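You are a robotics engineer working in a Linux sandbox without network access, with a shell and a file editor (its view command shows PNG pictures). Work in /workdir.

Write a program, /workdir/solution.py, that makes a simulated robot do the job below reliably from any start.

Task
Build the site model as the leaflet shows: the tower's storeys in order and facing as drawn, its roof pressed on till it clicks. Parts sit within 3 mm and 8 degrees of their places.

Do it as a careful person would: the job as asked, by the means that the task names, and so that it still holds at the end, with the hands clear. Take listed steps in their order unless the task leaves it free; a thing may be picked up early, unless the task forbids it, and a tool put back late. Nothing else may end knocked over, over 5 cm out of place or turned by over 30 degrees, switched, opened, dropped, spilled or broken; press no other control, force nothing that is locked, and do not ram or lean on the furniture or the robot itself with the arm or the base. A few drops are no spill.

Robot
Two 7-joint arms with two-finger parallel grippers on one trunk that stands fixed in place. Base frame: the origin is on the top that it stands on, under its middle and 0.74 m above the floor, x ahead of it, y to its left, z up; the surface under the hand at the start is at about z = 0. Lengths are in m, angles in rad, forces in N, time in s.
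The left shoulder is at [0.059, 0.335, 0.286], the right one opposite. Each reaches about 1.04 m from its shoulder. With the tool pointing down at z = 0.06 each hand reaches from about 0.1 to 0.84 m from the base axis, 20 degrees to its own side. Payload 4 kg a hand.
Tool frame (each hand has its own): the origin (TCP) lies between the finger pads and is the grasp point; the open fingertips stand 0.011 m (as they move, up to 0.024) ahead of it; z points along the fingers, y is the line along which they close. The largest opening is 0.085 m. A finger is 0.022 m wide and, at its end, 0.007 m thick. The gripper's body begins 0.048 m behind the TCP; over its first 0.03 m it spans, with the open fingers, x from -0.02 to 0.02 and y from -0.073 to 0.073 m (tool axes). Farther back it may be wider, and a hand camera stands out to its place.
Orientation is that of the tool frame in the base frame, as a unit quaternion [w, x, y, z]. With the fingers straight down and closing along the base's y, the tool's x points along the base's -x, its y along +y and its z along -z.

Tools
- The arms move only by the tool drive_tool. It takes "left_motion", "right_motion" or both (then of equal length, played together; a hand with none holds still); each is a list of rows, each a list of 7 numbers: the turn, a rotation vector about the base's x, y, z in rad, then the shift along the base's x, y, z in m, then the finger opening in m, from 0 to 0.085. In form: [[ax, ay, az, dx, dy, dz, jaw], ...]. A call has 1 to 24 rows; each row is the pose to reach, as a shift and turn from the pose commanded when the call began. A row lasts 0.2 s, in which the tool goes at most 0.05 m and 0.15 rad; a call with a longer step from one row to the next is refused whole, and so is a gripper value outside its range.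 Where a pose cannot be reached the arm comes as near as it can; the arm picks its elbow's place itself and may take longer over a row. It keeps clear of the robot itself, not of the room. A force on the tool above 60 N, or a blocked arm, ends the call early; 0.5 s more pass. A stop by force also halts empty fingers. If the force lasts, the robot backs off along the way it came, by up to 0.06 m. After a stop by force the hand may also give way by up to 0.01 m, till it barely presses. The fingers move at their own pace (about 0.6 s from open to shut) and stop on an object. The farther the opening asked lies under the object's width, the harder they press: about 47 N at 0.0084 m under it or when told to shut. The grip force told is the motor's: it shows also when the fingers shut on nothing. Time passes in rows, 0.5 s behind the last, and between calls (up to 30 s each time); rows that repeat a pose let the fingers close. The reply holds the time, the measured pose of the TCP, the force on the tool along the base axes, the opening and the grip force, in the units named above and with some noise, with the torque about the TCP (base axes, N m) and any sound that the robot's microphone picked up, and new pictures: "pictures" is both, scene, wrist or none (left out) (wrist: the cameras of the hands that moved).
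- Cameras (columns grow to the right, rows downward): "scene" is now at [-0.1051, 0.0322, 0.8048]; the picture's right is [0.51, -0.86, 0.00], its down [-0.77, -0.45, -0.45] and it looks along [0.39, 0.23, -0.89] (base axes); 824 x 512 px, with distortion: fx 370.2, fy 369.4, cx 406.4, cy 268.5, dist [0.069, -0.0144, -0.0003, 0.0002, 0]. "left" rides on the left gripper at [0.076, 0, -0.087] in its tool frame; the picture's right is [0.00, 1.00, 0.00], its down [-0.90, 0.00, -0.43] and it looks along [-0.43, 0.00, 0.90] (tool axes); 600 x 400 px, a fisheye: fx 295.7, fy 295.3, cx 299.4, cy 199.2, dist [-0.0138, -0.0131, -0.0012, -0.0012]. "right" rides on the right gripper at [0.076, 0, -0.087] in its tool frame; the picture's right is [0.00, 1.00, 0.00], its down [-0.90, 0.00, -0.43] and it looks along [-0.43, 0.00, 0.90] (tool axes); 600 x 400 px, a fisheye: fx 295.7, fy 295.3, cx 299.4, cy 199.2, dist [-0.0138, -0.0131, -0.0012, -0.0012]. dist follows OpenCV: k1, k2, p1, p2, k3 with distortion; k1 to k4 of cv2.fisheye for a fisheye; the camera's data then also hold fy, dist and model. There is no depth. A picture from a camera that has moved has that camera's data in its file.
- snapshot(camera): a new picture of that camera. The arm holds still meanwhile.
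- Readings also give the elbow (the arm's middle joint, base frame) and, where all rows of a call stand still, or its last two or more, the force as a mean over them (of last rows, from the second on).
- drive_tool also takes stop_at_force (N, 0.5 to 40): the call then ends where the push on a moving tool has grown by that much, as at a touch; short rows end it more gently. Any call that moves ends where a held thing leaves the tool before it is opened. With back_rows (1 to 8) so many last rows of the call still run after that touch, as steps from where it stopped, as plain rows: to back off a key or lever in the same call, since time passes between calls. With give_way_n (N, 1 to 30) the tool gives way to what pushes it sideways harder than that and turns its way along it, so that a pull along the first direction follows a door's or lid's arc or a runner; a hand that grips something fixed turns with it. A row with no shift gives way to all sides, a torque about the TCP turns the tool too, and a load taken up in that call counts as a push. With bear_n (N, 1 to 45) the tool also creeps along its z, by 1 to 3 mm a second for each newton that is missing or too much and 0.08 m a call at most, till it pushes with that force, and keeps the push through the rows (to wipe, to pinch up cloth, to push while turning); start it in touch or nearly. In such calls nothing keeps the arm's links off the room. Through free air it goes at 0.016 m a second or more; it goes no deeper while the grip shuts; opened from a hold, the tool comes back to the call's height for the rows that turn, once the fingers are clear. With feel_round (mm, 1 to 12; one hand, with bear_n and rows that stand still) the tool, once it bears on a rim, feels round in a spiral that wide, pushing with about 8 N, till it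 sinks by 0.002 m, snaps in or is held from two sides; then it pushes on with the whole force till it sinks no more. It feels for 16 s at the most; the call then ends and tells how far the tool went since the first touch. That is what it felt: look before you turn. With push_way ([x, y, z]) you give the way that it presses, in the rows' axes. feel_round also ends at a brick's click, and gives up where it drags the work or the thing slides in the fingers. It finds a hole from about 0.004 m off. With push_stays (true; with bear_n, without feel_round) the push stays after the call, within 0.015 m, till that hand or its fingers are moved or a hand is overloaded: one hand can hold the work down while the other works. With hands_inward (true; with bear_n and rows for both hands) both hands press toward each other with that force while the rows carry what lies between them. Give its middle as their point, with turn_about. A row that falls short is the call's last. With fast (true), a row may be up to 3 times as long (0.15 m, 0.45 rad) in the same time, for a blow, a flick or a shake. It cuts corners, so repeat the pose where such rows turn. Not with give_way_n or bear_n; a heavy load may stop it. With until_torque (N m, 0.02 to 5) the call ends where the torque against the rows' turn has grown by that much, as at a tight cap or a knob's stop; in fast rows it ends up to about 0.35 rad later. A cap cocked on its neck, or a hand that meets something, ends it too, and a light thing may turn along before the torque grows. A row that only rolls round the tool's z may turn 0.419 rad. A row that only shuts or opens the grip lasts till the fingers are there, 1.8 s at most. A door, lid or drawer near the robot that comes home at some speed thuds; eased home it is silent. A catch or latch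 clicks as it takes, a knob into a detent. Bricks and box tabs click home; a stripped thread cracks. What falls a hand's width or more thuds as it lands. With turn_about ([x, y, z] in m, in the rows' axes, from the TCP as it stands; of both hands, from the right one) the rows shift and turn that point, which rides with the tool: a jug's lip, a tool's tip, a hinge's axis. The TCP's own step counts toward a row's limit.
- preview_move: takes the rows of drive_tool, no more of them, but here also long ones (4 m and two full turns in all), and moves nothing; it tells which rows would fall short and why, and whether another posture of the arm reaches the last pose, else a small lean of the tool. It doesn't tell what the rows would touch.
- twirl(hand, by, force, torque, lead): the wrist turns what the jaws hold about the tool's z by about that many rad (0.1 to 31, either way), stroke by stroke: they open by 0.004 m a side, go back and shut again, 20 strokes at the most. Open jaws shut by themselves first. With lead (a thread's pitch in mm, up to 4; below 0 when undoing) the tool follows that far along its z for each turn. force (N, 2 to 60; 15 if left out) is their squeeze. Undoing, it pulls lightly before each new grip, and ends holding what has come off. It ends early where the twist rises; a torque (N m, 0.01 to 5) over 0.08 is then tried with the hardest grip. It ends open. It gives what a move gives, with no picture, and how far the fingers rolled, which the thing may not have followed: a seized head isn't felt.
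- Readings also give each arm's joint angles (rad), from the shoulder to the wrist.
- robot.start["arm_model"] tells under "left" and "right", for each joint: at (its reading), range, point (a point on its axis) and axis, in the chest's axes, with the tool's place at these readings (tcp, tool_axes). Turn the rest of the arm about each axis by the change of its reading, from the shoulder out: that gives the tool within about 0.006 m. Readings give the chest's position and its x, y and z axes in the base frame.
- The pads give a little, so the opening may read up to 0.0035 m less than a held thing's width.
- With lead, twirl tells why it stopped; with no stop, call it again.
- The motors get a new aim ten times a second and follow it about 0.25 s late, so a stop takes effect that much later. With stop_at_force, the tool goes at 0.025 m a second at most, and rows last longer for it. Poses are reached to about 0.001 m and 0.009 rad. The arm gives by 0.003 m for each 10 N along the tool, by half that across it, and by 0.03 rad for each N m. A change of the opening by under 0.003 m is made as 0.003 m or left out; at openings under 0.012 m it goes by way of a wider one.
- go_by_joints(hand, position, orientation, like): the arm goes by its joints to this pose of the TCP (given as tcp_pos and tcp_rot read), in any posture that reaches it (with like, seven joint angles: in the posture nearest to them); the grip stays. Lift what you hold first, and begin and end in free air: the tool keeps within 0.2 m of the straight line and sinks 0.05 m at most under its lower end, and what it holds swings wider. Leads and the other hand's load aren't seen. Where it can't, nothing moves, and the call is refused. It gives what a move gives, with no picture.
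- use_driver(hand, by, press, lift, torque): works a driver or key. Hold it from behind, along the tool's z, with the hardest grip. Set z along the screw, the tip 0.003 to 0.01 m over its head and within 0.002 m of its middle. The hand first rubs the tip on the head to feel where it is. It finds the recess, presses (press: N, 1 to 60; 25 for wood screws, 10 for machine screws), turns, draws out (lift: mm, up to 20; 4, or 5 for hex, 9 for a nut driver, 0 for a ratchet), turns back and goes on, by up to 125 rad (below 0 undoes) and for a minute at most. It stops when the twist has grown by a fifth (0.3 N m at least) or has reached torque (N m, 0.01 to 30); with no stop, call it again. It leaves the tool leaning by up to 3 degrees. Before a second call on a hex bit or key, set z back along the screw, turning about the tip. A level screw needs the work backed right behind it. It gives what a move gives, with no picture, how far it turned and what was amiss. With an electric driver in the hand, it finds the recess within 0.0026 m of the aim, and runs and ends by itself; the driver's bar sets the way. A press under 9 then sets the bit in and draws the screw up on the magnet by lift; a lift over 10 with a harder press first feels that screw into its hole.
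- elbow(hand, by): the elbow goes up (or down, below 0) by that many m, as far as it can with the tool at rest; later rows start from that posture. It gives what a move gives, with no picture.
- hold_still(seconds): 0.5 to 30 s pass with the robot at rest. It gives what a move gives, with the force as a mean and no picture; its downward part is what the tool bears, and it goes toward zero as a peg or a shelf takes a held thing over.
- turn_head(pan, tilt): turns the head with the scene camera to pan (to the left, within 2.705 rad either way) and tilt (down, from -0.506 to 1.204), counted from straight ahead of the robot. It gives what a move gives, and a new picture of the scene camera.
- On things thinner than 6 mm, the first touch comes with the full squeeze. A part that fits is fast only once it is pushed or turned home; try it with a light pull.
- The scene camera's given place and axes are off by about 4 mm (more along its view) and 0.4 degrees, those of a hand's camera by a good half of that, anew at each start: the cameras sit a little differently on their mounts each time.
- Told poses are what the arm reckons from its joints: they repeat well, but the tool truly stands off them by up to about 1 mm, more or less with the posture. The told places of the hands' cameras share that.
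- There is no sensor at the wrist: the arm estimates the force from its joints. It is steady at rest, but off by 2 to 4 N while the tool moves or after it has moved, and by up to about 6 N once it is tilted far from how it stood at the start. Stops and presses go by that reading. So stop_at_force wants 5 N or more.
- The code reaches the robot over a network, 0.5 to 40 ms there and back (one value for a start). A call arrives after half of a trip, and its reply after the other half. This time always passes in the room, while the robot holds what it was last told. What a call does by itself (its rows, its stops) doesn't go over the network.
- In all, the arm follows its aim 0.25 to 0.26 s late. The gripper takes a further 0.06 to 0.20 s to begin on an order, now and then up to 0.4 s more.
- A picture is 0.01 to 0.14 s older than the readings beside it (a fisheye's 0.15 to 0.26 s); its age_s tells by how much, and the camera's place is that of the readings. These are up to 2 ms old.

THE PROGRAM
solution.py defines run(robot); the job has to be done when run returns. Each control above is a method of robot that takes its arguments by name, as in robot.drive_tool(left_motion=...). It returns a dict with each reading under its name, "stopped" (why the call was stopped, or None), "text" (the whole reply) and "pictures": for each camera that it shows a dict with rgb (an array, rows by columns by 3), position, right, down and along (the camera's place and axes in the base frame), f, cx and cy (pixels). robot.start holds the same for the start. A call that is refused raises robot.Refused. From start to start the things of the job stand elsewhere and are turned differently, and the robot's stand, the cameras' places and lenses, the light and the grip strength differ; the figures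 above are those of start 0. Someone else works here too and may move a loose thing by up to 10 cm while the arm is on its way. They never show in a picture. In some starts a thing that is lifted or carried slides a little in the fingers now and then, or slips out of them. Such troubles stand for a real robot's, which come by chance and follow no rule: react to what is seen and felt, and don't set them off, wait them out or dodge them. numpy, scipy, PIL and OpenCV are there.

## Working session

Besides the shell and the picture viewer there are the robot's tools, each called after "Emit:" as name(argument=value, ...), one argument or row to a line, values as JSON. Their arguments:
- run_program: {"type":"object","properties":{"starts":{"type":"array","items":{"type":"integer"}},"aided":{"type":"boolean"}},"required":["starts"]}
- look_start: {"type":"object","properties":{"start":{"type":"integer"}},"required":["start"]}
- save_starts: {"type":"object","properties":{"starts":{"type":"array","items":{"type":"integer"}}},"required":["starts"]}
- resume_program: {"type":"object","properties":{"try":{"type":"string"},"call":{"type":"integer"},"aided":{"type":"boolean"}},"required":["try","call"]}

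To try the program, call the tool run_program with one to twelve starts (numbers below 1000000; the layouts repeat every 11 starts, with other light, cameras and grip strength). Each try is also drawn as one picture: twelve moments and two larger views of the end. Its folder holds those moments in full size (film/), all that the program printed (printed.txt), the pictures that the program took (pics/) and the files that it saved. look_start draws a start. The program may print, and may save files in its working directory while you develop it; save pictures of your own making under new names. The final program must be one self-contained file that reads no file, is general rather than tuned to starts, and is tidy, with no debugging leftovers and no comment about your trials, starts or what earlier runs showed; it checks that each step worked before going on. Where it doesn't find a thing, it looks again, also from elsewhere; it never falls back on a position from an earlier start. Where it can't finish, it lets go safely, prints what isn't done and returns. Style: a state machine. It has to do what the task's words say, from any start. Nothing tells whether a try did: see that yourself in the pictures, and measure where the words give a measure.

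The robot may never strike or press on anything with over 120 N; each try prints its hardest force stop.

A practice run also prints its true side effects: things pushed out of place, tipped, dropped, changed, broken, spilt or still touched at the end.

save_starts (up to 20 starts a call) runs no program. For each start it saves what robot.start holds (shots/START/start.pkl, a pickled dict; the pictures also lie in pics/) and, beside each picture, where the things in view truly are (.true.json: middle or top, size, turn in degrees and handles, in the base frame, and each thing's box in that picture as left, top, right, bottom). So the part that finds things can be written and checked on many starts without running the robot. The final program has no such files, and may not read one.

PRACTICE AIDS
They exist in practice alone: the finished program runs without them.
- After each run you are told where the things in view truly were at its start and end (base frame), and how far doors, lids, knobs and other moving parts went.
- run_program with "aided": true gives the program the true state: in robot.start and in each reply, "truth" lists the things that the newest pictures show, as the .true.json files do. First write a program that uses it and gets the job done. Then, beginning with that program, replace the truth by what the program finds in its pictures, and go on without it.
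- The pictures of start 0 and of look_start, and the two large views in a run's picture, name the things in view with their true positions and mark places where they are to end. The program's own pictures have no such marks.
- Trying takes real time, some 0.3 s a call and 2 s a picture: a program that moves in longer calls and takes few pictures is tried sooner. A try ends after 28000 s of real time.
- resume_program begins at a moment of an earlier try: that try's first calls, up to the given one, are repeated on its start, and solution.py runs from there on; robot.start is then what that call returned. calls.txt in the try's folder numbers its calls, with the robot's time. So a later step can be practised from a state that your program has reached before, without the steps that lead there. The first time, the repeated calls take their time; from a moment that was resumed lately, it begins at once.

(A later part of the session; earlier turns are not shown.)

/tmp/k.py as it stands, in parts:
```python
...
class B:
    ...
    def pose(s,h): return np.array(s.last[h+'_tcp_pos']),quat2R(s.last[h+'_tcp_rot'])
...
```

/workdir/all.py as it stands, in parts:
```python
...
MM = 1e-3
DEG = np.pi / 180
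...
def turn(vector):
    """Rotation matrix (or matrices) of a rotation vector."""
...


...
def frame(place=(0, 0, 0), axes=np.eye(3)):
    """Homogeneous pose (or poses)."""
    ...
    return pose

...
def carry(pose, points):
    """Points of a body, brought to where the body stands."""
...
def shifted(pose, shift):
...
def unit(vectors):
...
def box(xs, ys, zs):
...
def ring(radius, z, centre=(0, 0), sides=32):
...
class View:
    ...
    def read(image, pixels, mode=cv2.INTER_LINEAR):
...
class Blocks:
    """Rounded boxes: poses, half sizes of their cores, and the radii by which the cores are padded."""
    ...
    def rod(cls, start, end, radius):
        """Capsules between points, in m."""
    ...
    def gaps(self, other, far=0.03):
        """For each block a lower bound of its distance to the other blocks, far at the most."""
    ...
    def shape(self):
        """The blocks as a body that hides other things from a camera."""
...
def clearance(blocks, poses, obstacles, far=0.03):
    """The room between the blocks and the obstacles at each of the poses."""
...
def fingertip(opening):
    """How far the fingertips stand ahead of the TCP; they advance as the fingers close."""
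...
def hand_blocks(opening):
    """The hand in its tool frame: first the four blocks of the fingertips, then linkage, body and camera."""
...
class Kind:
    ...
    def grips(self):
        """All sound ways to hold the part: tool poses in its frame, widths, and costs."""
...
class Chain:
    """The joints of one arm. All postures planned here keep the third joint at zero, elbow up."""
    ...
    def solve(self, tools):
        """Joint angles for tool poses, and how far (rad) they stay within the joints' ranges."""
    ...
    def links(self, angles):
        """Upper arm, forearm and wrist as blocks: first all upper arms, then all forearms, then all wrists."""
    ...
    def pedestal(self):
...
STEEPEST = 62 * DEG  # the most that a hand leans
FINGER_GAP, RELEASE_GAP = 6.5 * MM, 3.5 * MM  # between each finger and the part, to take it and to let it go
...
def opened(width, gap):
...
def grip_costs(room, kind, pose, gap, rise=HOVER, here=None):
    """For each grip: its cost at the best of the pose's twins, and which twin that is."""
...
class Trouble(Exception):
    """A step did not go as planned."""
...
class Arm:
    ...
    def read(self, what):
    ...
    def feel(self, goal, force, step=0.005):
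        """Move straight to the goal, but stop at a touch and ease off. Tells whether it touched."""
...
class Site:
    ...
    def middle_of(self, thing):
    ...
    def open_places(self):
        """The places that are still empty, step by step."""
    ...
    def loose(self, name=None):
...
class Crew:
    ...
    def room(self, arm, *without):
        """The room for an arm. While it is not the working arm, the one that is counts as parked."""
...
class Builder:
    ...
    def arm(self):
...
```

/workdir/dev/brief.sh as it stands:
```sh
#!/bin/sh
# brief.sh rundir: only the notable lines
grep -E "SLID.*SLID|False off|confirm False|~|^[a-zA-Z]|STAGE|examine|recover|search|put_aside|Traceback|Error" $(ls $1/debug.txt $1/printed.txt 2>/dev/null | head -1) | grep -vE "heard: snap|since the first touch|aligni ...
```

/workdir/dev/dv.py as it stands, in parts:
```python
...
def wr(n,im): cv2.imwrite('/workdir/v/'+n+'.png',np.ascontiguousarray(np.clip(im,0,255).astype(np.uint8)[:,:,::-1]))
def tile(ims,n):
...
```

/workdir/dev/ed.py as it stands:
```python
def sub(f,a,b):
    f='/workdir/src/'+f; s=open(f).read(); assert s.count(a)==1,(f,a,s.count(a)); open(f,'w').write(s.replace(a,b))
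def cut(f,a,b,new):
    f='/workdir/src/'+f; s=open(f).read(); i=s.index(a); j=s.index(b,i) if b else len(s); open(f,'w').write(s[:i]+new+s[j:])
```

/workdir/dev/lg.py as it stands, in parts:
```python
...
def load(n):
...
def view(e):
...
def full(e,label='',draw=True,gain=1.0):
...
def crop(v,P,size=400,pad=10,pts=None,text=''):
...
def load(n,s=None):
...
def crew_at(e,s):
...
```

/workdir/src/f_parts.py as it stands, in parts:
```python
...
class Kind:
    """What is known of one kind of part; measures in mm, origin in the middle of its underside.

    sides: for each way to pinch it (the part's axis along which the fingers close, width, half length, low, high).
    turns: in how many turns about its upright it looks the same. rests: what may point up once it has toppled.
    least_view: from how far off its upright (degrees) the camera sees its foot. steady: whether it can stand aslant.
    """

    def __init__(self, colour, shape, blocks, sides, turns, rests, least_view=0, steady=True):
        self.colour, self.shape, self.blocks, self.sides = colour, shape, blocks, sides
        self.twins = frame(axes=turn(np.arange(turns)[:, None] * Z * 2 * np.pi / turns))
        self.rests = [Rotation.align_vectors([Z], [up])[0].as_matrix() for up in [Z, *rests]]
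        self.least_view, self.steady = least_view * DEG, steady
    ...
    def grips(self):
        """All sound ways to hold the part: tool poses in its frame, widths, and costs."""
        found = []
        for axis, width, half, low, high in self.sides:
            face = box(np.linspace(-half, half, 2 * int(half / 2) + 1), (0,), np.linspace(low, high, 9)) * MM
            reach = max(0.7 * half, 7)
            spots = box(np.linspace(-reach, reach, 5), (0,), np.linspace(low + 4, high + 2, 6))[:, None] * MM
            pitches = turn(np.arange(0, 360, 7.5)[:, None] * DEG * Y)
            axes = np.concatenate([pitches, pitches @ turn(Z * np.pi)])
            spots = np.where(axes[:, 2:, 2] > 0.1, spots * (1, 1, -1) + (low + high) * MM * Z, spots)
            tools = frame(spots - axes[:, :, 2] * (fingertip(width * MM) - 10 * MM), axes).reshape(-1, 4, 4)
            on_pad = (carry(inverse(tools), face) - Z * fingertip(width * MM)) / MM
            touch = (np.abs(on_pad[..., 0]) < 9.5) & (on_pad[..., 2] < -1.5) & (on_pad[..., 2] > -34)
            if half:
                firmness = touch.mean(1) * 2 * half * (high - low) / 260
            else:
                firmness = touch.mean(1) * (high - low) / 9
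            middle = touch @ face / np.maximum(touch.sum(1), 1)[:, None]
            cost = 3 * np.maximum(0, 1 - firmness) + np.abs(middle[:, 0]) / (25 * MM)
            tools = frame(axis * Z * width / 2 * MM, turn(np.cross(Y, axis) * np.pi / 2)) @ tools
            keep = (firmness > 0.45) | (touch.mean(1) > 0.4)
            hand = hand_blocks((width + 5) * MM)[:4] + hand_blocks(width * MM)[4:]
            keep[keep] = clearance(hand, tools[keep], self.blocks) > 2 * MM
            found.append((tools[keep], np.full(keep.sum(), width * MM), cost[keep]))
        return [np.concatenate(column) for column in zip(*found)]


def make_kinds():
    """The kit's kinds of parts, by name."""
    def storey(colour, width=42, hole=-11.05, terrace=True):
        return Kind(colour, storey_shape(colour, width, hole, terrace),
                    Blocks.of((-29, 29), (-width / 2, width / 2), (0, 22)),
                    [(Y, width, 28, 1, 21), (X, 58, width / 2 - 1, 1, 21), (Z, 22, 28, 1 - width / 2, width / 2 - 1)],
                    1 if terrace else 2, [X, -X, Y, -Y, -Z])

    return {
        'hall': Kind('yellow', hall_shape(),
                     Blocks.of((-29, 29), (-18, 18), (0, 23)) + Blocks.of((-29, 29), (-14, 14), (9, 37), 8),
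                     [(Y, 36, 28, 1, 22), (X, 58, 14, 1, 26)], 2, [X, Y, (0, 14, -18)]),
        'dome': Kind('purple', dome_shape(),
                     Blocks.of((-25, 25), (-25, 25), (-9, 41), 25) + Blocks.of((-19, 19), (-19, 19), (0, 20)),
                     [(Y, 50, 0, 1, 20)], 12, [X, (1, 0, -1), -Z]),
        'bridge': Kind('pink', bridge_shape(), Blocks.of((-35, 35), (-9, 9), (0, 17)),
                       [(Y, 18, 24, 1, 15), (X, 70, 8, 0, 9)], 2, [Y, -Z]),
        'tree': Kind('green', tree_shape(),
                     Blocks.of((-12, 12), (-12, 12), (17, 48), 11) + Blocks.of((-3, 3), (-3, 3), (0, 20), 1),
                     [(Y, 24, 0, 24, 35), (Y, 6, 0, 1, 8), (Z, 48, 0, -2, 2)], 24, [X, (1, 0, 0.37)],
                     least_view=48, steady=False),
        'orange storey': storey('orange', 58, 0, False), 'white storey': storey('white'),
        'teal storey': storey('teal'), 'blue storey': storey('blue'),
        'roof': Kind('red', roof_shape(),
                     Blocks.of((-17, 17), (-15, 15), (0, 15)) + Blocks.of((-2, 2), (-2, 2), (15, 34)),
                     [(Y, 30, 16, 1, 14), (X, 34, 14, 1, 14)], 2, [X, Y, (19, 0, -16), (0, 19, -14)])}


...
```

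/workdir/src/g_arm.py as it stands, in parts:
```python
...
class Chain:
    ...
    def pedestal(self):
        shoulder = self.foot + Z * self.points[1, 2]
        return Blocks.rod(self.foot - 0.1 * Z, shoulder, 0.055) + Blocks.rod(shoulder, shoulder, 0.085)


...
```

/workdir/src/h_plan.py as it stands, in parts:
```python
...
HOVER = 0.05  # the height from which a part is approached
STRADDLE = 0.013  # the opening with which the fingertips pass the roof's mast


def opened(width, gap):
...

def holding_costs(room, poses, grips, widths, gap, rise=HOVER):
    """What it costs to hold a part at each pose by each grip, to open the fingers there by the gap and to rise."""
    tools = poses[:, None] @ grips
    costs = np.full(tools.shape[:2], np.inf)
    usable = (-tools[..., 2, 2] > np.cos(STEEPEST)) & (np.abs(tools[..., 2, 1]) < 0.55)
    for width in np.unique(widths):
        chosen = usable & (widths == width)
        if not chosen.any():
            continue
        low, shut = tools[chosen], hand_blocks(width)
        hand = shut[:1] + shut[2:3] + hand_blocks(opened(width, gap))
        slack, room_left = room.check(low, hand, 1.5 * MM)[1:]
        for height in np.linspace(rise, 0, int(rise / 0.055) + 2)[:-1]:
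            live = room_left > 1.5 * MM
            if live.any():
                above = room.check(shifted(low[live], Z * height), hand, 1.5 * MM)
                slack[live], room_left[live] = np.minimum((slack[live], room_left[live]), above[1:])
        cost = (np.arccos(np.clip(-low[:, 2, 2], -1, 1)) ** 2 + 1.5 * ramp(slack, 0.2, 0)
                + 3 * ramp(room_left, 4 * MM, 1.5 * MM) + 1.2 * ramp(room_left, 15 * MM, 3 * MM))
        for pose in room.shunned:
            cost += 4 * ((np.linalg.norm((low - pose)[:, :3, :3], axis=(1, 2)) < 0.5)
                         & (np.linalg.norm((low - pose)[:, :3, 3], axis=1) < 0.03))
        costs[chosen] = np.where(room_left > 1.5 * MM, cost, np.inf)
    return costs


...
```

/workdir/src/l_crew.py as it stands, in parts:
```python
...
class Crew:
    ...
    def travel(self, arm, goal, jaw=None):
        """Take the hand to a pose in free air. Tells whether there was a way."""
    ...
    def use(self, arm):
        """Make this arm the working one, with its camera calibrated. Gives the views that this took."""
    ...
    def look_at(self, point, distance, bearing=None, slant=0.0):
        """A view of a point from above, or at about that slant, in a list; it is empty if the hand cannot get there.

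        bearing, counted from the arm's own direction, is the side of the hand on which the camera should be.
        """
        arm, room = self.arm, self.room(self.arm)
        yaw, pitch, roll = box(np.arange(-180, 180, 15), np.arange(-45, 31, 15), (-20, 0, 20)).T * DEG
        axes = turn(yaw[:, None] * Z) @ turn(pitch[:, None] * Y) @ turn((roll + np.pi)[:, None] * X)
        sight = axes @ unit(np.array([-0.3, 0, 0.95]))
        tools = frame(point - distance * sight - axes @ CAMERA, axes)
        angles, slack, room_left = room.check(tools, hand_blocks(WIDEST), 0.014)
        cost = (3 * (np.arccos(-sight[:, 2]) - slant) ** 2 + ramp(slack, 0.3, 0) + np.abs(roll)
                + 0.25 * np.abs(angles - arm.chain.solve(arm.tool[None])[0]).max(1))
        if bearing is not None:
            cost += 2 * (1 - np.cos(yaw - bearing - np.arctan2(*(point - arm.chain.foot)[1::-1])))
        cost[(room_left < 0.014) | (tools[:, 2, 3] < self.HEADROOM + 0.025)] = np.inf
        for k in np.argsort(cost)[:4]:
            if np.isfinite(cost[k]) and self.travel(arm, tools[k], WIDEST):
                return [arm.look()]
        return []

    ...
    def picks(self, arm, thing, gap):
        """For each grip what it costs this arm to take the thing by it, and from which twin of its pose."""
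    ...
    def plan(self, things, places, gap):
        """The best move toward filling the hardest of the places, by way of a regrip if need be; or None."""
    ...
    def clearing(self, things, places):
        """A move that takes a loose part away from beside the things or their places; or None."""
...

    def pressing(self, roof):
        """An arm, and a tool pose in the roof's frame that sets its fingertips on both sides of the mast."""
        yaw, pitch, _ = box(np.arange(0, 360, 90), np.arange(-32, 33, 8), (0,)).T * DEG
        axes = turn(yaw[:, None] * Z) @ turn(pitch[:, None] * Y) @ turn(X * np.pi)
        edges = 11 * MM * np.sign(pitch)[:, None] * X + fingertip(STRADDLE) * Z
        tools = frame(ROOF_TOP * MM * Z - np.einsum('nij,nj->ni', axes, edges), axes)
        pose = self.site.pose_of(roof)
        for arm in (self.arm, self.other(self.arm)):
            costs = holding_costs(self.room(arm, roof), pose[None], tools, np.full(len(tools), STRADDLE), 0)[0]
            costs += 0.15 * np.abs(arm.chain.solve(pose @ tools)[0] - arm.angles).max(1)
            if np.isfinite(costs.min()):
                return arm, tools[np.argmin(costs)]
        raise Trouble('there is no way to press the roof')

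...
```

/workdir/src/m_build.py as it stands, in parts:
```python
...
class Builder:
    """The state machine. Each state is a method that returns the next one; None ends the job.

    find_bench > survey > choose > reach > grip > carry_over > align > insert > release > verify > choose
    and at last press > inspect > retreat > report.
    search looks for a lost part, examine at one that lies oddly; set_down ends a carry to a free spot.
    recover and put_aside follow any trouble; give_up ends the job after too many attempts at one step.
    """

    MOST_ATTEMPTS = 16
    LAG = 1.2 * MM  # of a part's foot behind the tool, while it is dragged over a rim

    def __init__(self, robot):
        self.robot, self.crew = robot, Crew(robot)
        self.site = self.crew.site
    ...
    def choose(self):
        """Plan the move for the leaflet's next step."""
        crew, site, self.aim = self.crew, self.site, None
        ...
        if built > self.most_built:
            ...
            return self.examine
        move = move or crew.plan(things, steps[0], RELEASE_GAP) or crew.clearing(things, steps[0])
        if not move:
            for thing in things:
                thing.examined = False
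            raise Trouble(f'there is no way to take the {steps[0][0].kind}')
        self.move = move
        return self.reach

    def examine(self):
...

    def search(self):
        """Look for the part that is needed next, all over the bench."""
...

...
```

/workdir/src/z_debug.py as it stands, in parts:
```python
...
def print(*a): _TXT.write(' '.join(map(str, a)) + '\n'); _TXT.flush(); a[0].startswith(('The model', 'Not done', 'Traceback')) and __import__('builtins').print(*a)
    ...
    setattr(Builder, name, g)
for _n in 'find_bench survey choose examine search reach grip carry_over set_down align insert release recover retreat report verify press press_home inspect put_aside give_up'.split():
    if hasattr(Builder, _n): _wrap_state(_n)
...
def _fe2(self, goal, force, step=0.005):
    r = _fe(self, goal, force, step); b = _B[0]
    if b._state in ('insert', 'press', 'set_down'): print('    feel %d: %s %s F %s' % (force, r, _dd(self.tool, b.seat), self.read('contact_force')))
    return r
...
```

```bash
cd /workdir && sh dev/brief.sh runs/027_start159 150 | tail -42; grep -lE "Traceback" runs/027_*/debug.txt; grep -c FORCED runs/027_*/debug.txt
```

```text
FORCED SLIP of yellow at [346. 226. 101.]
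carry_over: forced
[ 65.3] recover (cpu 0.8) lacking ['hall']
[ 69.1] search (cpu 0.5) lacking []
FORCED SLIP of purple at [240. 216. 101.]
carry_over: forced
[109.0] recover (cpu 0.8) lacking []
[116.7] examine (cpu 0.4) purple [253.  78.  35.] up 0.05 m0.88
FORCED SLIP of pink at [420. 109.  94.]
carry_over: forced
[193.1] recover (cpu 0.5) lacking ['tree']
FORCED SLIP of green at [186. 215.  97.]
carry_over: forced
[245.8] recover (cpu 1.2) lacking []
[252.4] examine (cpu 1.7) green [108. 300.  12.] up -0.00 m0.89 green [ 76. 264.  11.] up 0.16 m0.69 green [ -3. 141.  11.] up 0.01 m0.81
[285.0] choose (cpu 13.1) >>> green right cost 10.9 w24 tilt 97 STAGE [0.35 0.08 0.02] at [ -3. 141.  11.] up 0.01
choose: there is no way to take the tree
[365.3] recover (cpu 0.4) lacking []
[386.9] examine (cpu 1.3) green [109. 298.  12.] up -0.02 m0.61 green [ 76. 264.  11.] up 0.09 m0.71
[407.8] choose (cpu 6.5) >>> green right cost 15.5 w6 tilt 105 STAGE [0.35 0.08 0.02] at [ 76. 264.  11.] up 0.09
    SLID inhand [-1.08 -0.11 -0.68  0.   -0.04  0.  ] m0.29 SLID
choose: there is no way to take the tree
[504.2] recover (cpu 0.3) lacking []
[522.3] examine (cpu 0.4) green [108. 299.  12.] up 0.01 m0.82
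choose: there is no way to take the tree
[537.0] recover (cpu 0.4) lacking []
[554.7] examine (cpu 0.4) green [108. 299.  12.] up 0.02 m0.87
choose: there is no way to take the tree
[568.6] recover (cpu 0.4) lacking []
[584.6] examine (cpu 0.4) green [107. 300.  11.] up 0.02 m0.83
choose: there is no way to take the tree
[596.2] recover (cpu 0.3) lacking []
[612.1] examine (cpu 0.4) green [107. 300.  11.] up 0.02 m0.85
choose: there is no way to take the tree
[623.4] recover (cpu 0.3) lacking []
[639.5] examine (cpu 0.4) green [107. 300.  11.] up 0.02 m0.83
choose: there is no way to take the tree
[651.4] recover (cpu 0.4) lacking []
Not done: tree, orange storey, white storey, teal storey, white storey, blue storey, roof
runs/027_start154/debug.txt:6
runs/027_start155/debug.txt:2
runs/027_start157/debug.txt:6
runs/027_start159/debug.txt:4
runs/027_start161/debug.txt:5
runs/027_start163/debug.txt:3
```

View /workdir/runs/027_start159/film.png

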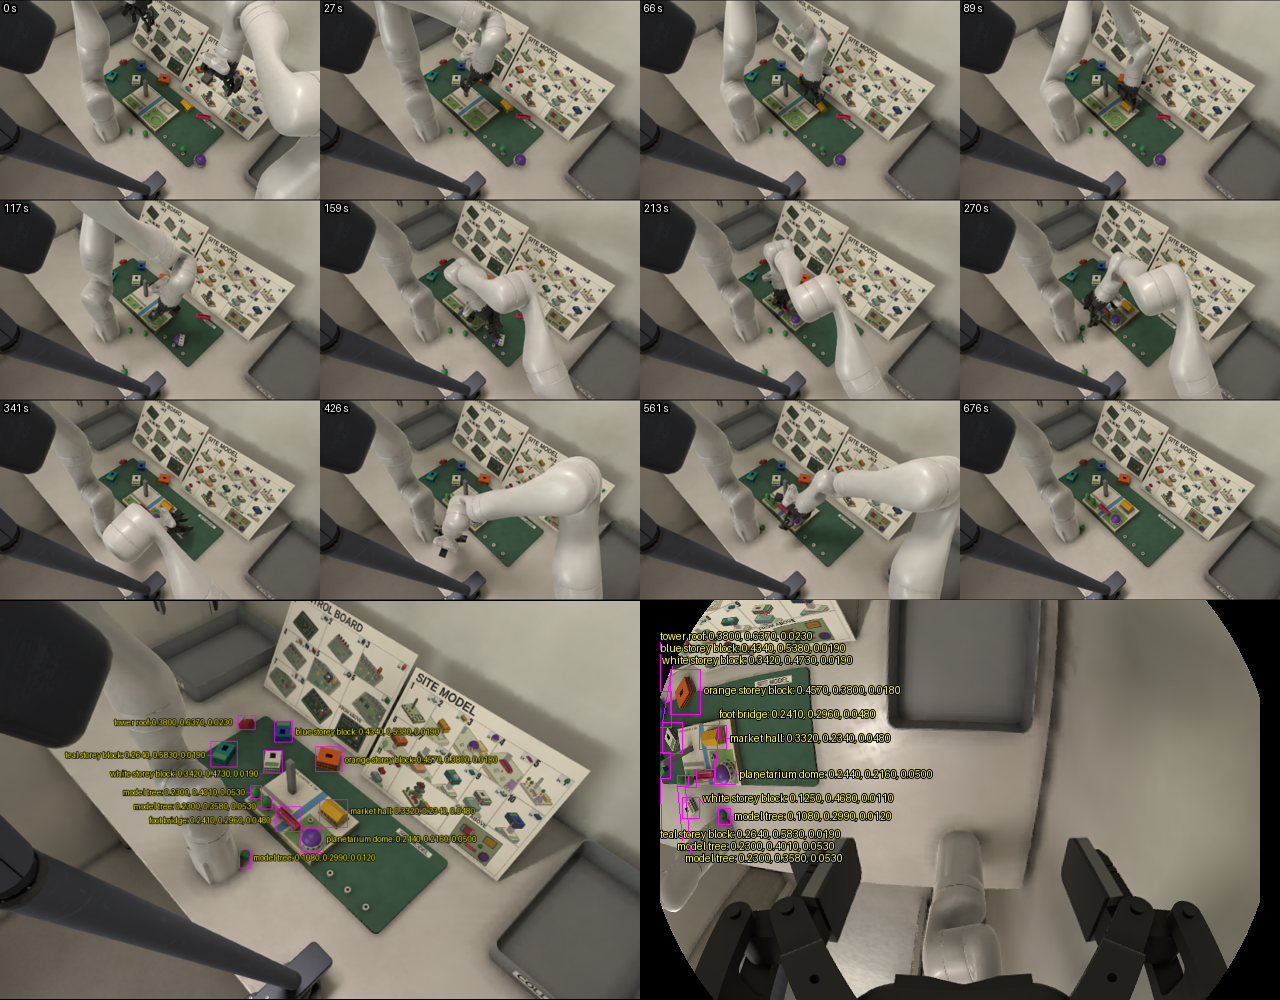

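```bash
cd /workdir && cat > dev/walls2.py <<'E'
exec(open('/workdir/dev/lg.py').read())
L=load(27,159); C=crew_at(L[-1],159); t=C.site.loose('tree')[0]; kind=t.kind
print('foot',C.arms[0].chain.foot*1e3,'tree',C.site.middle_of(t)*1e3,'axis',t.estimate.pose[:3,2], 'crown',carry(t.estimate.pose,Z*.03)*1e3)
def setr(r):
    def ped(self):
        sh=self.foot+Z*self.points[1,2]
        return Blocks.rod(self.foot-0.1*Z,sh,r)+Blocks.rod(sh,sh,0.085)
    Chain.pedestal=ped
for r in (.055,.052,.05,.048,.046):
    setr(r); o=[]
    for x in C.arms:
        c=grip_costs(C.room(x,t),kind,t.estimate.pose,RELEASE_GAP)[0]; k=c.argmin(); o.append('%.1f w%d n%d'%(c[k],kind.grips[1][k]*1e3,np.isfinite(c).sum()))
    print(r,o)
ex=[e for e in L if e['state']=='examine'][-2:]
ims=[]
for e in ex:
    v=view(e); f=C.arms[0].chain.foot
    pts=np.vstack([ring(r,z,f[:2]*1e3,90)*MM for r in (46,55) for z in (0,)])
    ims.append(crop(v,np.vstack([pts,pts+Z*.05]),500,pts=pts))
wr('ped',tile(ims,2))
E
python3 dev/walls2.py
```

```text
foot [ 60.1 330.1   0. ] tree [107.14 299.86  11.04] axis [0.82 0.58 0.02] crown [112.04 303.32  11.16]
0.055 ['inf w24 n0', 'inf w24 n0']
0.052 ['inf w24 n0', 'inf w24 n0']
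0.05 ['inf w24 n0', 'inf w24 n0']
0.048 ['inf w24 n0', 'inf w24 n0']
0.046 ['inf w24 n0', 'inf w24 n0']
```

View /workdir/v/ped.png

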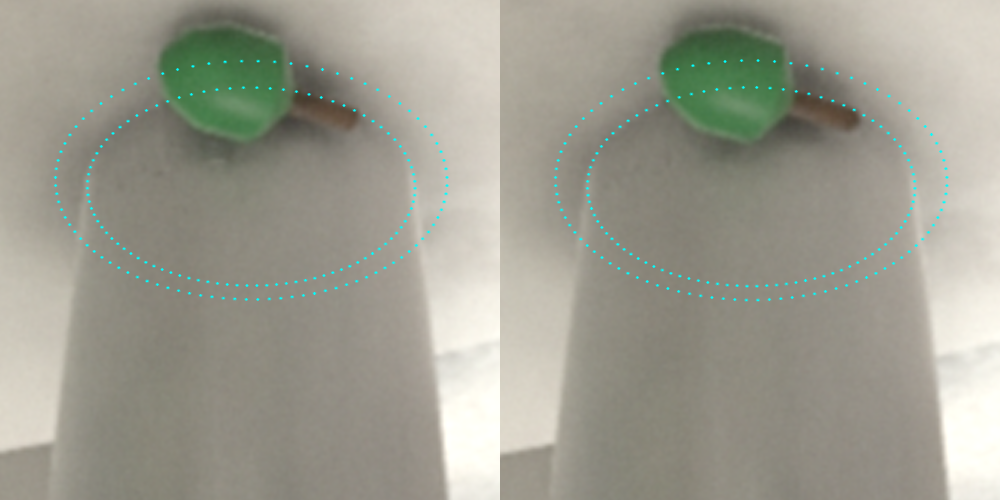

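```bash
cd /workdir && cat > /tmp/t2.py <<'E'
exec(open('/workdir/dev/walls2.py').read().split("for r in (.055")[0])
setr(.048); arm=C.arms[1]; room=C.room(arm,t)
G,W,_=kind.grips; tw=t.estimate.pose@kind.twins
for w in np.unique(W):
    T=(tw[:,None]@G[W==w]).reshape(-1,4,4)
    u=(-T[:,2,2]>np.cos(STEEPEST))&(np.abs(T[:,2,1])<.55); T=T[u]
    shut=hand_blocks(w); hand=shut[:1]+shut[2:3]+hand_blocks(opened(w,RELEASE_GAP))
    q,sl=arm.chain.solve(T); ok=sl>0
    sm=clearance(hand,T,room.small); ped=clearance(hand,T,C.arms[0].chain.pedestal()); lg=clearance(hand,T,room.large)
    lk=arm.chain.links(q).gaps(room.large,.04).reshape(3,-1).min(0)
    print('w',w,len(T),'reach',ok.sum(),'small',(sm>.0015).sum(),'ped',(ped>.003).sum(),'small&ped',((sm>.0015)&(ped>.003)).sum(),'&reach',((sm>.0015)&(ped>.003)&ok).sum(),'&large',((sm>.0015)&(lg>.003)&ok).sum(),'&links',((sm>.0015)&(lg>.003)&ok&(lk>.003)).sum())
    m=np.minimum(sm,ped/2); m[~ok]=-1; k=m.argmax(); print('   best',m[k]*1e3,sm[k]*1e3,ped[k]*1e3,lg[k]*1e3,lk[k]*1e3,T[k,:3,2].round(2),T[k,:3,3]*1e3)
E
python3 /tmp/t2.py
```

```text
foot [ 60.1 330.1   0. ] tree [107.14 299.86  11.04] axis [0.82 0.58 0.02] crown [112.04 303.32  11.16]
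w 0.006 2940 reach 2344 small 182 ped 0 small&ped 0 &reach 0 &large 0 &links 0
   best -6.027427279086995 -0.8447290623676239 -12.05485455817399 -12.05485455817399 40.0 [-0.17  0.49 -0.85] [ 91.   275.44  28.93]
w 0.024 9264 reach 4818 small 442 ped 0 small&ped 0 &reach 0 &large 0 &links 0
   best -5.141727870412664 -4.775452026435593 -10.283455740825328 -10.283455740825328 40.0 [-0.48  0.26 -0.84] [126.44 300.76  29.25]
w 0.048 24480 reach 15380 small 5134 ped 0 small&ped 0 &reach 0 &large 0 &links 0
   best -1.8196538577510863 0.1119868217289155 -3.6393077155021727 -3.6393077155021727 40.0 [-0.27  0.42 -0.86] [114.26 289.25  24.98]
```

```bash
cd /workdir && cat > /tmp/e.py <<'E'
exec(open('/workdir/dev/ed.py').read())
sub('f_parts.py',"""    sides: for each way to pinch it (the part's axis along which the fingers close, width, half length, low, high).
""","""    sides: for each way to pinch it, the direction in which the fingers close and the height at which that line cuts
    the upright, the width, and of the face that is touched its half length and its low and high edge.
""")
sub('f_parts.py',"for axis, width, half, low, high in self.sides:","for way, level, width, half, low, high in self.sides:")
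sub('f_parts.py',"tools = frame(axis * Z * width / 2 * MM, turn(np.cross(Y, axis) * np.pi / 2)) @ tools","tools = frame(level * MM * Z, Rotation.align_vectors([way], [Y])[0].as_matrix()) @ tools")
sub('f_parts.py',"""                    [(Y, width, 28, 1, 21), (X, 58, width / 2 - 1, 1, 21), (Z, 22, 28, 1 - width / 2, width / 2 - 1)],
""","""                    [(Y, 0, width, 28, 1, 21), (X, 0, 58, width / 2 - 1, 1, 21),
                     (Z, 11, 22, 28, 1 - width / 2, width / 2 - 1)],
""")
sub('f_parts.py',"[(Y, 36, 28, 1, 22), (X, 58, 14, 1, 26)]","[(Y, 0, 36, 28, 1, 22), (X, 0, 58, 14, 1, 26)]")
sub('f_parts.py',"[(Y, 50, 0, 1, 20)]","[(Y, 0, 50, 0, 1, 20)]")
sub('f_parts.py',"[(Y, 18, 24, 1, 15), (X, 70, 8, 0, 9)]","[(Y, 0, 18, 24, 1, 15), (X, 0, 70, 8, 0, 9)]")
sub('f_parts.py',"""[(Y, 24, 0, 24, 35), (Y, 6, 0, 1, 8), (Z, 48, 0, -2, 2)], 24, [X, (1, 0, 0.37)],
                     least_view=48""","""[(Y, 0, 24, 0, 24, 35), (Y, 0, 6, 0, 1, 8), (Z, 24, 48, 0, -2, 2), (Y + Z, 32, 28, 0, 1, 5)],
                     24, [X, (1, 0, 0.37)], least_view=48""")
sub('f_parts.py',"[(Y, 30, 16, 1, 14), (X, 34, 14, 1, 14)]","[(Y, 0, 30, 16, 1, 14), (X, 0, 34, 14, 1, 14)]")
E
python3 /tmp/e.py; cat > dev/walls3.py <<'E'
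exec(open('/workdir/dev/walls2.py').read().split("for r in (.055")[0])
old={}
exec(''.join(open(f).read() for f in sorted(glob.glob('/workdir/src_before_tidy/[a-y]_*.py'))),old)
K0=old['make_kinds']()
print([(len(K[n].grips[0])-len(K0[n].grips[0]),float(np.abs(K[n].grips[0][:len(K0[n].grips[0])]-K0[n].grips[0]).max().round(6))) for n in K])
G,W,_=kind.grips
def ws(pose):
    c=np.min([grip_costs(C.room(x,t),kind,pose,RELEASE_GAP)[0] for x in C.arms],0)
    return ''.join({6:'t',24:'c',48:'e',28:'s'}[int(round(w*1e3))] for w in np.unique(W[np.isfinite(c)])) or '-'
foot=C.arms[0].chain.foot
for r in (.055,.051):
    setr(r); print(r,'actual',ws(t.estimate.pose))
    for b in (-120,-80,-40,0,40,80):
        o=[]
        for a in (0,45,90,115,245,270,315):
            ax=turn(Z*(b+a)*DEG)@X; R=turn(Z*(b+a)*DEG)@turn(Y*np.pi/2)
            for d in np.arange(.05,.12,.001):
                pose=frame(foot+turn(Z*b*DEG)@X*d+Z*.0118-ax*.03,R)
                if np.linalg.norm((carry(pose,kind.shape.edge_at)-foot)[:,:2],axis=1).min()>.046: break
            o.append(ws(pose))
        print('  ',b,o,flush=True)
E
python3 dev/walls3.py
```

```text
foot [ 60.1 330.1   0. ] tree [107.14 299.86  11.04] axis [0.82 0.58 0.02] crown [112.04 303.32  11.16]
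[(0, 0.0), (0, 0.0), (0, 0.0), (0, 0.0), (0, 0.0), (0, 0.0), (0, 0.0), (0, 0.0), (0, 0.0)]
0.055 actual -
   -120 ['-', '-', '-', '-', 't', '-', '-']
   -80 ['c', '-', '-', 't', 't', '-', '-']
   -40 ['c', '-', '-', 't', 't', '-', '-']
   0 ['c', '-', '-', 't', '-', '-', '-']
   40 ['c', '-', '-', '-', 't', '-', '-']
   80 ['c', '-', '-', '-', 't', '-', '-']
0.051 actual -
   -120 ['-', '-', '-', '-', 't', '-', '-']
   -80 ['c', '-', '-', 't', 't', '-', '-']
   -40 ['c', '-', '-', 't', 't', '-', '-']
   0 ['c', '-', '-', 't', 't', '-', '-']
   40 ['c', '-', '-', 't', 't', '-', '-']
   80 ['c', '-', '-', '-', 't', '-', '-']
```

```bash
cd /workdir && sed -i 's/(Y + Z, 32, 28, 0, 1, 5)/(Y + Z, 32.5, 29, 0, 1, 5)/' src/f_parts.py && sed -i "s/28:'s'/29:'s'/; s/for r in (.055,.051)/for r in (.051,.048)/; s/(-120,-80,-40,0,40,80)/(-120,-70,-20,30,80)/" dev/walls3.py && python3 dev/walls3.py
```

```text
foot [ 60.1 330.1   0. ] tree [107.14 299.86  11.04] axis [0.82 0.58 0.02] crown [112.04 303.32  11.16]
[(0, 0.0), (0, 0.0), (0, 0.0), (1548, 0.0), (0, 0.0), (0, 0.0), (0, 0.0), (0, 0.0), (0, 0.0)]
0.051 actual -
   -120 ['s', '-', '-', '-', 't', '-', '-']
   -70 ['cs', 's', '-', 't', 't', '-', 's']
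   -20 ['cs', 's', '-', 't', 't', '-', 's']
   30 ['s', '-', '-', 't', 't', '-', '-']
   80 ['cs', 's', '-', '-', 't', '-', 's']
0.048 actual -
   -120 ['s', 's', '-', '-', 't', '-', '-']
   -70 ['cs', 's', 'e', 't', 't', 'e', 's']
   -20 ['cs', 's', '-', 't', 't', '-', 's']
   30 ['s', '-', '-', 't', 't', '-', '-']
   80 ['cs', 's', 'e', '-', 't', 'e', 's']
```

```bash
cd /workdir && cat > /tmp/e.py <<'E'
exec(open('/workdir/dev/ed.py').read())
sub('f_parts.py',"""[(Y, 0, 24, 0, 24, 35), (Y, 0, 6, 0, 1, 8), (Z, 24, 48, 0, -2, 2), (Y + Z, 32.5, 29, 0, 1, 5)],
                     24, [X, (1, 0, 0.37)], least_view=48""","""[(Y, 0, 24, 0, 24, 35), (Y, 0, 6, 0, 1, 8)], 24, [X, (1, 0, 0.37)], least_view=48""")
sub('g_arm.py',"Blocks.rod(self.foot - 0.1 * Z, shoulder, 0.055)","Blocks.rod(self.foot - 0.1 * Z, shoulder, 0.05)")
sub('h_plan.py',"""STRADDLE = 0.013  # the opening with which the fingertips pass the roof's mast
""","""STRADDLE = 0.013  # the opening with which the fingertips pass the roof's mast
SHUT, STROKE = 0.004, 0.04  # the opening with which a wedged part is pushed, and how far
""")
sub('h_plan.py',"""def holding_costs(""",'''def pointing_down(yaws, pitches, rolls=(0,)):
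    """Tool axes for all pairings of these angles (degrees) off straight down, and the three angles of each (rad)."""
    yaw, pitch, roll = box(yaws, pitches, rolls).T * DEG
    return turn(yaw[:, None] * Z) @ turn(pitch[:, None] * Y) @ turn((roll + np.pi)[:, None] * X), yaw, pitch, roll


def holding_costs(''')
sub('l_crew.py',"""        yaw, pitch, roll = box(np.arange(-180, 180, 15), np.arange(-45, 31, 15), (-20, 0, 20)).T * DEG
        axes = turn(yaw[:, None] * Z) @ turn(pitch[:, None] * Y) @ turn((roll + np.pi)[:, None] * X)
""","""        axes, yaw, _, roll = pointing_down(np.arange(-180, 180, 15), np.arange(-45, 31, 15), (-20, 0, 20))
""")
sub('l_crew.py',"""        yaw, pitch, _ = box(np.arange(0, 360, 90), np.arange(-32, 33, 8), (0,)).T * DEG
        axes = turn(yaw[:, None] * Z) @ turn(pitch[:, None] * Y) @ turn(X * np.pi)
""","""        axes, _, pitch, _ = pointing_down(np.arange(0, 360, 90), np.arange(-32, 33, 8))
""")
sub('l_crew.py',"""    def pressing(self, roof):""",'''    def nudges(self, thing):
        """Ways to push a thing that no grip fits out into the open: each a cost, an arm, and two tool poses."""
        pose, middle = thing.estimate.pose, self.site.middle_of(thing)
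        if any(np.isfinite(self.picks(arm, thing, RELEASE_GAP)[0]).any() for arm in self.arms):
            return
        axes = pointing_down(np.arange(0, 360, 15), np.arange(-45, 46, 15), (-25, 0, 25))[0]
        tools, widths = frame(axes @ Z * (2 * MM - fingertip(SHUT)), axes), np.full(len(axes), SHUT)
        for arm, way in product(self.arms, turn(np.arange(0, 360, 15)[:, None] * DEG * Z) @ X):
            room = self.room(arm, thing)
            path = shifted(pose, np.linspace(0, STROKE, 5)[:, None] * way + 4 * MM * Z)
            gaps = clearance(thing.kind.blocks, path, room.small + room.large)
            if gaps.min() > min(gaps[0], 2 * MM) - 1.5 * MM:
                behind = ((middle - carry(pose, thing.kind.shape.corners)) @ way).max()
                stops = frame(middle + (np.linspace(-0.018, STROKE - 0.01, 4) - behind)[:, None] * way)
                costs = np.maximum(holding_costs(room, stops[1:], tools, widths, 0).max(0),
                                   holding_costs(self.room(arm), stops[:1], tools, widths, 0)[0])
                end, k = middle + STROKE * way + 0.02 * Z, np.argmin(costs)
                free = Blocks.rod(end, end, 0).gaps(room.small[2:] + room.large, 0.06)[0]
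                if np.isfinite(costs[k]):
                    yield costs[k] - 150 * free, arm, stops[0] @ tools[k], stops[-1] @ tools[k]

    def pressing(self, roof):''')
sub('m_build.py',"""        move = move or crew.plan(things, steps[0], RELEASE_GAP) or crew.clearing(things, steps[0])
        if not move:
            for thing in things:
                thing.examined = False
            raise Trouble(f'there is no way to take the {steps[0][0].kind}')
        self.move = move
        return self.reach
""","""        self.move = move or crew.plan(things, steps[0], RELEASE_GAP) or crew.clearing(things, steps[0])
        return self.reach if self.move else self.nudge
""")
sub('m_build.py',"""    def search(self):""",'''    def nudge(self):
        """No move serves the part that is needed next: if it lies wedged, push it gently out into the open."""
        name, nudges = self.site.open_places()[0][0].kind, []
        for thing in self.site.loose(name):
            thing.examined = False
            nudges += self.crew.nudges(thing)
        if not nudges:
            raise Trouble(f'there is no way to take the {name}')
        _, arm, start, end = min(nudges, key=lambda each: each[0])
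        self.crew.use(arm)
        self.aim = start
        self.travel(shifted(start, Z * HOVER), SHUT)
        if arm.feel(start, 8) and arm.feel(start, 8) or arm.feel(end, 6) and arm.feel(end, 6):
            raise Trouble(f'the {name} cannot be pushed that way')
        return self.recover

    def search(self):''')
sub('m_build.py',"""    search looks for a lost part, examine at one that lies oddly; set_down ends a carry to a free spot.
""","""    search looks for a lost part, examine at one that lies oddly, and nudge frees one that lies wedged.
    set_down ends a carry to a free spot, from where the part can be taken better.
""")
sub('z_debug.py',"choose examine search","choose examine nudge search")
E
python3 /tmp/e.py; python3 dev/lint.py; cat > dev/walls4.py <<'E'
exec(open('/workdir/dev/lg.py').read())
def show(C,t):
    t0=time.time(); N=sorted(C.nudges(t),key=lambda e:e[0])
    if not N: return 'grip' if any(np.isfinite(C.picks(a,t,RELEASE_GAP)[0]).any() for a in C.arms) else 'NONE'
    c,a,s,e=N[0]; way=unit((e-s)[:3,3]); p0=t.estimate.pose; t.estimate.pose=shifted(p0,way*STROKE)
    ok=any(np.isfinite(C.picks(x,t,RELEASE_GAP)[0]).any() for x in C.arms); t.estimate.pose=p0
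    return 'n%d %s %d° tilt%d %s %.0fs'%(len(N),a.name[0],np.arctan2(way[1],way[0])/DEG,np.arccos(-s[2,2])/DEG,'ok' if ok else 'STILL',time.time()-t0)
for n,s in ((27,159),(21,37),(21,38),(24,143),(24,145)):
    C=crew_at(load(n,s)[-1],s)
    for t in C.site.loose('tree'):
        if not t.estimate.upright: print(n,s,(C.site.middle_of(t)*1e3).round(),t.estimate.pose[:3,2].round(2),show(C,t),flush=True)
C=crew_at(load(27,159)[-1],159); t=C.site.loose('tree')[0]; kind=t.kind; foot=C.arms[0].chain.foot
for b in (-120,-70,-20,30,80):
    o=[]
    for a in (45,90,105,270,315):
        ax=turn(Z*(b+a)*DEG)@X; R=turn(Z*(b+a)*DEG)@turn(Y*np.pi/2)
        for d in np.arange(.05,.12,.001):
            pose=frame(foot+turn(Z*b*DEG)@X*d+Z*.0118-ax*.03,R)
            if np.linalg.norm((carry(pose,kind.shape.edge_at)-foot)[:,:2],axis=1).min()>.046: break
        t.estimate.pose=pose; o.append(show(C,t))
    print('  ',b,o,flush=True)
E
python3 dev/walls4.py
```

```text
never read: ['_']
no docstring: ['bridge_shape', 'plate_shape', 'storey', 'passable']
27 159 [107. 300.  11.] [0.82 0.58 0.02] NONE
21 37 [ 301. -287.   40.] [-0.41  0.91  0.01] NONE
21 38 [316. 303.  40.] [-0.6   0.8   0.04] grip
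24 143 [112. 316.   2.] [-0.82 -0.57  0.09] NONE
24 145 [  30. -396.   11.] [ 0.67  0.74 -0.02] grip
   -120 ['NONE', 'NONE', 'NONE', 'NONE', 'NONE']
   -70 ['NONE', 'NONE', 'n2 l -165° tilt45 ok 2s', 'NONE', 'NONE']
   -20 ['NONE', 'NONE', 'grip', 'NONE', 'NONE']
   30 ['NONE', 'NONE', 'NONE', 'NONE', 'NONE']
   80 ['NONE', 'NONE', 'n2 l -14° tilt45 ok 1s', 'NONE', 'NONE']
```

```bash
cd /workdir && cat > /tmp/t3.py <<'E'
exec(open('/workdir/dev/lg.py').read())
for n,s in ((27,159),(21,37)):
  C=crew_at(load(n,s)[-1],s); thing=[t for t in C.site.loose('tree') if not t.estimate.upright][0]; self=C
  pose, middle = thing.estimate.pose, self.site.middle_of(thing)
  axes = pointing_down(np.arange(0, 360, 15), np.arange(-45, 46, 15), (-25, 0, 25))[0]
  tools, widths = frame(axes @ Z * (2 * MM - fingertip(SHUT)), axes), np.full(len(axes), SHUT)
  arm=C.arms[1]
  for a in range(0,360,15):
    way=turn(Z*a*DEG)@X; room = self.room(arm, thing)
    path = shifted(pose, np.linspace(0, STROKE, 5)[:, None] * way + 4 * MM * Z)
    gaps = clearance(thing.kind.blocks, path, room.small + room.large)
    if gaps.min() > min(gaps[0], 2 * MM) - 4.5 * MM:
        behind = ((middle - carry(pose, thing.kind.shape.corners)) @ way).max()
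        stops = frame(middle + (np.linspace(-0.018, STROKE - 0.01, 4) - behind)[:, None] * way)
        print(a,gaps*1e3,np.isfinite(holding_costs(room, stops, tools, widths, 0)).sum(1),np.isfinite(holding_costs(self.room(arm), stops[:1], tools, widths, 0)).sum(), [round(1e3*np.linalg.norm((p-C.arms[0].chain.foot)[:2])) for p in stops[:,:3,3]])
E
python3 /tmp/t3.py
```

```text
0 [-4.36  3.01  3.01  3.02  3.02] [0 0 0 1] 0 [31, 39, 50, 64]
15 [-4.36  2.75  3.01  3.01  3.01] [0 0 0 0] 0 [42, 43, 50, 61]
30 [-4.36  0.31  3.01  3.01  3.01] [0 0 0 0] 0 [52, 50, 52, 59]
45 [-4.36 -2.28 -1.36  1.49  3.01] [0 0 0 0] 0 [62, 56, 55, 57]
60 [-4.36 -4.86 -6.57 -6.06 -3.41] [23  0  0  0] 23 [71, 62, 57, 56]
225 [-4.36 -6.33 -6.51 -5.06 -3.1 ] [13  3  0  0] 10 [77, 66, 59, 55]
240 [-4.36 -3.72 -1.39  2.41  3.02] [2 0 0 0] 0 [67, 60, 56, 57]
255 [-4.36 -1.21  3.01  3.02  3.02] [0 0 0 0] 0 [57, 54, 54, 60]
270 [-4.36  1.05  3.02  3.02  3.02] [0 0 0 1] 0 [47, 48, 54, 63]
285 [-4.36  2.95  3.02  3.02  3.02] [ 0  0  0 17] 0 [39, 45, 55, 68]
300 [-4.36  3.01  3.02  3.02  3.02] [ 0  0  0 21] 0 [32, 43, 57, 72]
315 [-4.36  3.01  3.02  3.02  3.02] [ 0  0  0 22] 0 [28, 43, 58, 74]
330 [-4.36  3.01  3.02  3.02  3.02] [ 0  0  0 20] 0 [26, 42, 58, 74]
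345 [-4.36  3.01  3.01  3.02  3.02] [ 0  0  0 16] 0 [25, 38, 53, 68]
240 [ 2.52  4.16  4.16  2.02 -0.87] [ 0  0  0 36] 0 [641, 650, 660, 670]
255 [2.52 4.16 4.16 4.16 4.18] [0 0 0 6] 0 [632, 645, 657, 670]
270 [2.52 2.56 2.99 4.16 4.19] [0 0 0 2] 0 [625, 640, 655, 670]
285 [ 2.52 -0.03 -0.49  1.46  4.18] [0 3 0 0] 0 [621, 637, 653, 669]
```

```bash
cd /workdir && cat > /tmp/e.py <<'E'
exec(open('/workdir/dev/ed.py').read())
cut('l_crew.py',"    def nudges(self","    def pressing(self",'''    def nudges(self, thing):
        """Ways to push a thing that no grip fits out into the open: each a cost, an arm, and two tool poses."""
        kind, pose = thing.kind, thing.estimate.pose
        if any(np.isfinite(self.picks(arm, thing, RELEASE_GAP)[0]).any() for arm in self.arms):
            return
        bulk = (pose @ kind.blocks.poses[0])[:3, 3]
        axes = pointing_down(np.arange(0, 360, 20), (-45, -30, 0, 30), (-25, 0, 25))[0]
        tools, widths = frame(axes @ Z * (MM - fingertip(SHUT)), axes), np.full(len(axes), SHUT)
        for arm, way in product(self.arms, turn(np.arange(0, 360, 15)[:, None] * DEG * Z) @ X):
            room, end = self.room(arm, thing), bulk + STROKE * way + 0.02 * Z
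            path = shifted(pose, np.linspace(0, STROKE, 5)[:, None] * way + 4 * MM * Z)
            gaps = clearance(kind.blocks, path, room.small + room.large)
            if gaps.min() < min(gaps[0], 2 * MM) - 2.5 * MM:
                continue
            free = Blocks.rod(end, end, 0).gaps(room.small[2:] + room.large, 0.06)[0]
            behind = ((bulk - carry(pose, kind.shape.corners)) @ way).max() + 0.02
            for aside in np.arange(-9, 10, 3) * MM:
                stops = frame(bulk + aside * np.cross(Z, way) + np.linspace(-behind, STROKE - 0.02, 6)[:, None] * way)
                costs = holding_costs(self.room(arm), stops[:1], tools, widths, 0)[0]
                live = np.isfinite(costs)
                costs[live] += holding_costs(room, stops[1:], tools[live], widths[live], 0).max(0)
                k = np.argmin(costs)
                if np.isfinite(costs[k]):
                    yield costs[k] + 400 * abs(aside) - 200 * free, arm, stops[0] @ tools[k], stops[-1] @ tools[k]

''')
E
python3 /tmp/e.py; python3 dev/walls4.py
```

```text
27 159 [107. 300.  11.] [0.82 0.58 0.02] n4 r 60° tilt29 STILL 2s
21 37 [ 301. -287.   40.] [-0.41  0.91  0.01] NONE
21 38 [316. 303.  40.] [-0.6   0.8   0.04] grip
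24 143 [112. 316.   2.] [-0.82 -0.57  0.09] NONE
24 145 [  30. -396.   11.] [ 0.67  0.74 -0.02] grip
   -120 ['n22 r 165° tilt29 STILL 3s', 'n2 l -45° tilt38 ok 2s', 'n4 r 165° tilt38 STILL 2s', 'n3 l -45° tilt38 ok 3s', 'n16 r 165° tilt29 STILL 3s']
   -70 ['n45 r 15° tilt29 ok 3s', 'n14 r -149° tilt29 ok 3s', 'n16 r -150° tilt29 ok 3s', 'n14 r -150° tilt29 STILL 3s', 'n35 r -150° tilt29 ok 3s']
   -20 ['n31 r 59° tilt29 ok 3s', 'n9 r 60° tilt45 STILL 3s', 'grip', 'n8 r 59° tilt45 STILL 3s', 'n34 r 59° tilt29 STILL 3s']
   30 ['n6 l -30° tilt38 ok 3s', 'NONE', 'NONE', 'NONE', 'n6 r 119° tilt24 STILL 3s']
   80 ['n22 l 150° tilt38 ok 2s', 'n8 l 0° tilt38 ok 3s', 'n8 l 0° tilt38 ok 3s', 'n7 l 149° tilt38 STILL 2s', 'n20 l 0° tilt38 ok 3s']
```

```bash
cd /workdir && cat > /tmp/t3.py <<'E'
exec(open('/workdir/dev/lg.py').read())
C=crew_at(load(21,37)[-1],37); S=C.site; thing=[t for t in S.loose('tree') if not t.estimate.upright][0]; kind=thing.kind; pose=thing.estimate.pose
print([(t.name,(S.middle_of(t)*1e3).round()) for t in S.things if t.place or t is thing], S.bench.plate.pose[:3,3])
bulk=(pose@kind.blocks.poses[0])[:3,3]; print(bulk*1e3)
axes = pointing_down(np.arange(0, 360, 20), (-45, -30, 0, 30), (-25, 0, 25))[0]
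tools, widths = frame(axes @ Z * (MM - fingertip(SHUT)), axes), np.full(len(axes), SHUT)
for arm in C.arms:
  room=C.room(arm,thing)
  for a in (240,255,270,285):
    way=turn(Z*a*DEG)@X; behind = ((bulk - carry(pose, kind.shape.corners)) @ way).max() + 0.02
    for aside in (-9,-3,3,9):
        stops = frame(bulk + aside*MM * np.cross(Z, way) + np.linspace(-behind, STROKE - 0.02, 6)[:, None] * way)
        print(arm.name,a,aside,np.isfinite(holding_costs(room,stops,tools,widths,0)).sum(1),end=' | ')
    print()
E
python3 /tmp/t3.py; ls runs/021_start37/film | tail -3
```

```text
[('dome', array([ 242., -285.,   50.])), ('bridge', array([ 240., -204.,   47.])), ('tree', array([ 280., -240.,   53.])), ('hall', array([ 331., -266.,   48.])), ('tree', array([ 301., -287.,   40.])), ('tree', array([ 228., -141.,   53.]))] [ 0.29 -0.2   0.03]
[ 297.01 -279.7    40.5 ]
left 240 -9 [ 0  0  0 16  6  2] | left 240 -3 [ 0  0  2  6 16 11] | left 240 3 [ 0  0  0  2  6 20] | left 240 9 [ 0  0  0  0  2 15] | 
left 255 -9 [ 0  0  4 16 11 11] | left 255 -3 [ 0  0  0  6 16 20] | left 255 3 [ 0  0  0  2  4 15] | left 255 9 [0 0 0 0 0 6] | 
left 270 -9 [ 0  0  4 16 16 20] | left 270 -3 [ 0  0  5  9  9 17] | left 270 3 [0 0 2 2 2 6] | left 270 9 [0 0 0 0 0 0] | 
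left 285 -9 [ 0  0  4 16 16 21] | left 285 -3 [ 0  0  6 13  6  6] | left 285 3 [0 0 4 2 0 0] | left 285 9 [0 0 0 0 0 0] | 
right 240 -9 [ 0  0  0  9 10  8] | right 240 -3 [ 0  0  0  0 11 22] | right 240 3 [ 0  0  0  0  2 23] | right 240 9 [ 0  0  0  0  2 16] | 
right 255 -9 [ 0  0  5 12 19 25] | right 255 -3 [ 0  0  0  0  5 24] | right 255 3 [ 0  0  0  0  0 16] | right 255 9 [0 0 0 0 0 8] | 
right 270 -9 [ 0  0  8 12 16 27] | right 270 -3 [ 0  0  2  2  3 14] | right 270 3 [0 0 0 0 0 6] | right 270 9 [0 0 0 0 0 0] | 
right 285 -9 [ 0  0  8 14 14 19] | right 285 -3 [0 0 7 2 0 6] | right 285 3 [0 0 0 0 0 0] | right 285 9 [0 0 0 0 0 0] | 
09_378s.png
10_485s.png
11_573s.png
```

```bash
cd /workdir && cat > /tmp/e.py <<'E'
exec(open('/workdir/dev/ed.py').read())
sub('h_plan.py',"SHUT, STROKE = 0.004, 0.04 ","SHUT, STROKE = 0.004, 0.05 ")
sub('l_crew.py',"np.linspace(0, STROKE, 5)[:, None] * way + 4","np.linspace(0, STROKE, 6)[:, None] * way + 4")
sub('l_crew.py',"np.linspace(-behind, STROKE - 0.02, 6)[:, None] * way)","np.linspace(-behind, STROKE / 2, 6)[:, None] * way)")
sub('z_debug.py',"if b._state in ('insert', 'press', 'set_down'):","""if b._state == 'nudge': print('    nudge %s to %s: %s F %s' % (self.name, (goal[:3, 3] * 1e3).round(), r, self.read('contact_force')))
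    if b._state in ('insert', 'press', 'set_down'):""")
E
python3 /tmp/e.py; python3 dev/lint.py; sh dev/mk.sh; grep -E " 50[0-9]\.| 51[0-9]\." runs/027_start159/calls.txt
```

```text
never read: ['_']
no docstring: ['bridge_shape', 'plate_shape', 'storey', 'passable']
2278 solution.py
255 500.4 s drive_tool
256 501.4 s drive_tool
257 502.5 s drive_tool
258 504.2 s drive_tool
259 504.2 s snapshot
260 515.1 s drive_tool
```

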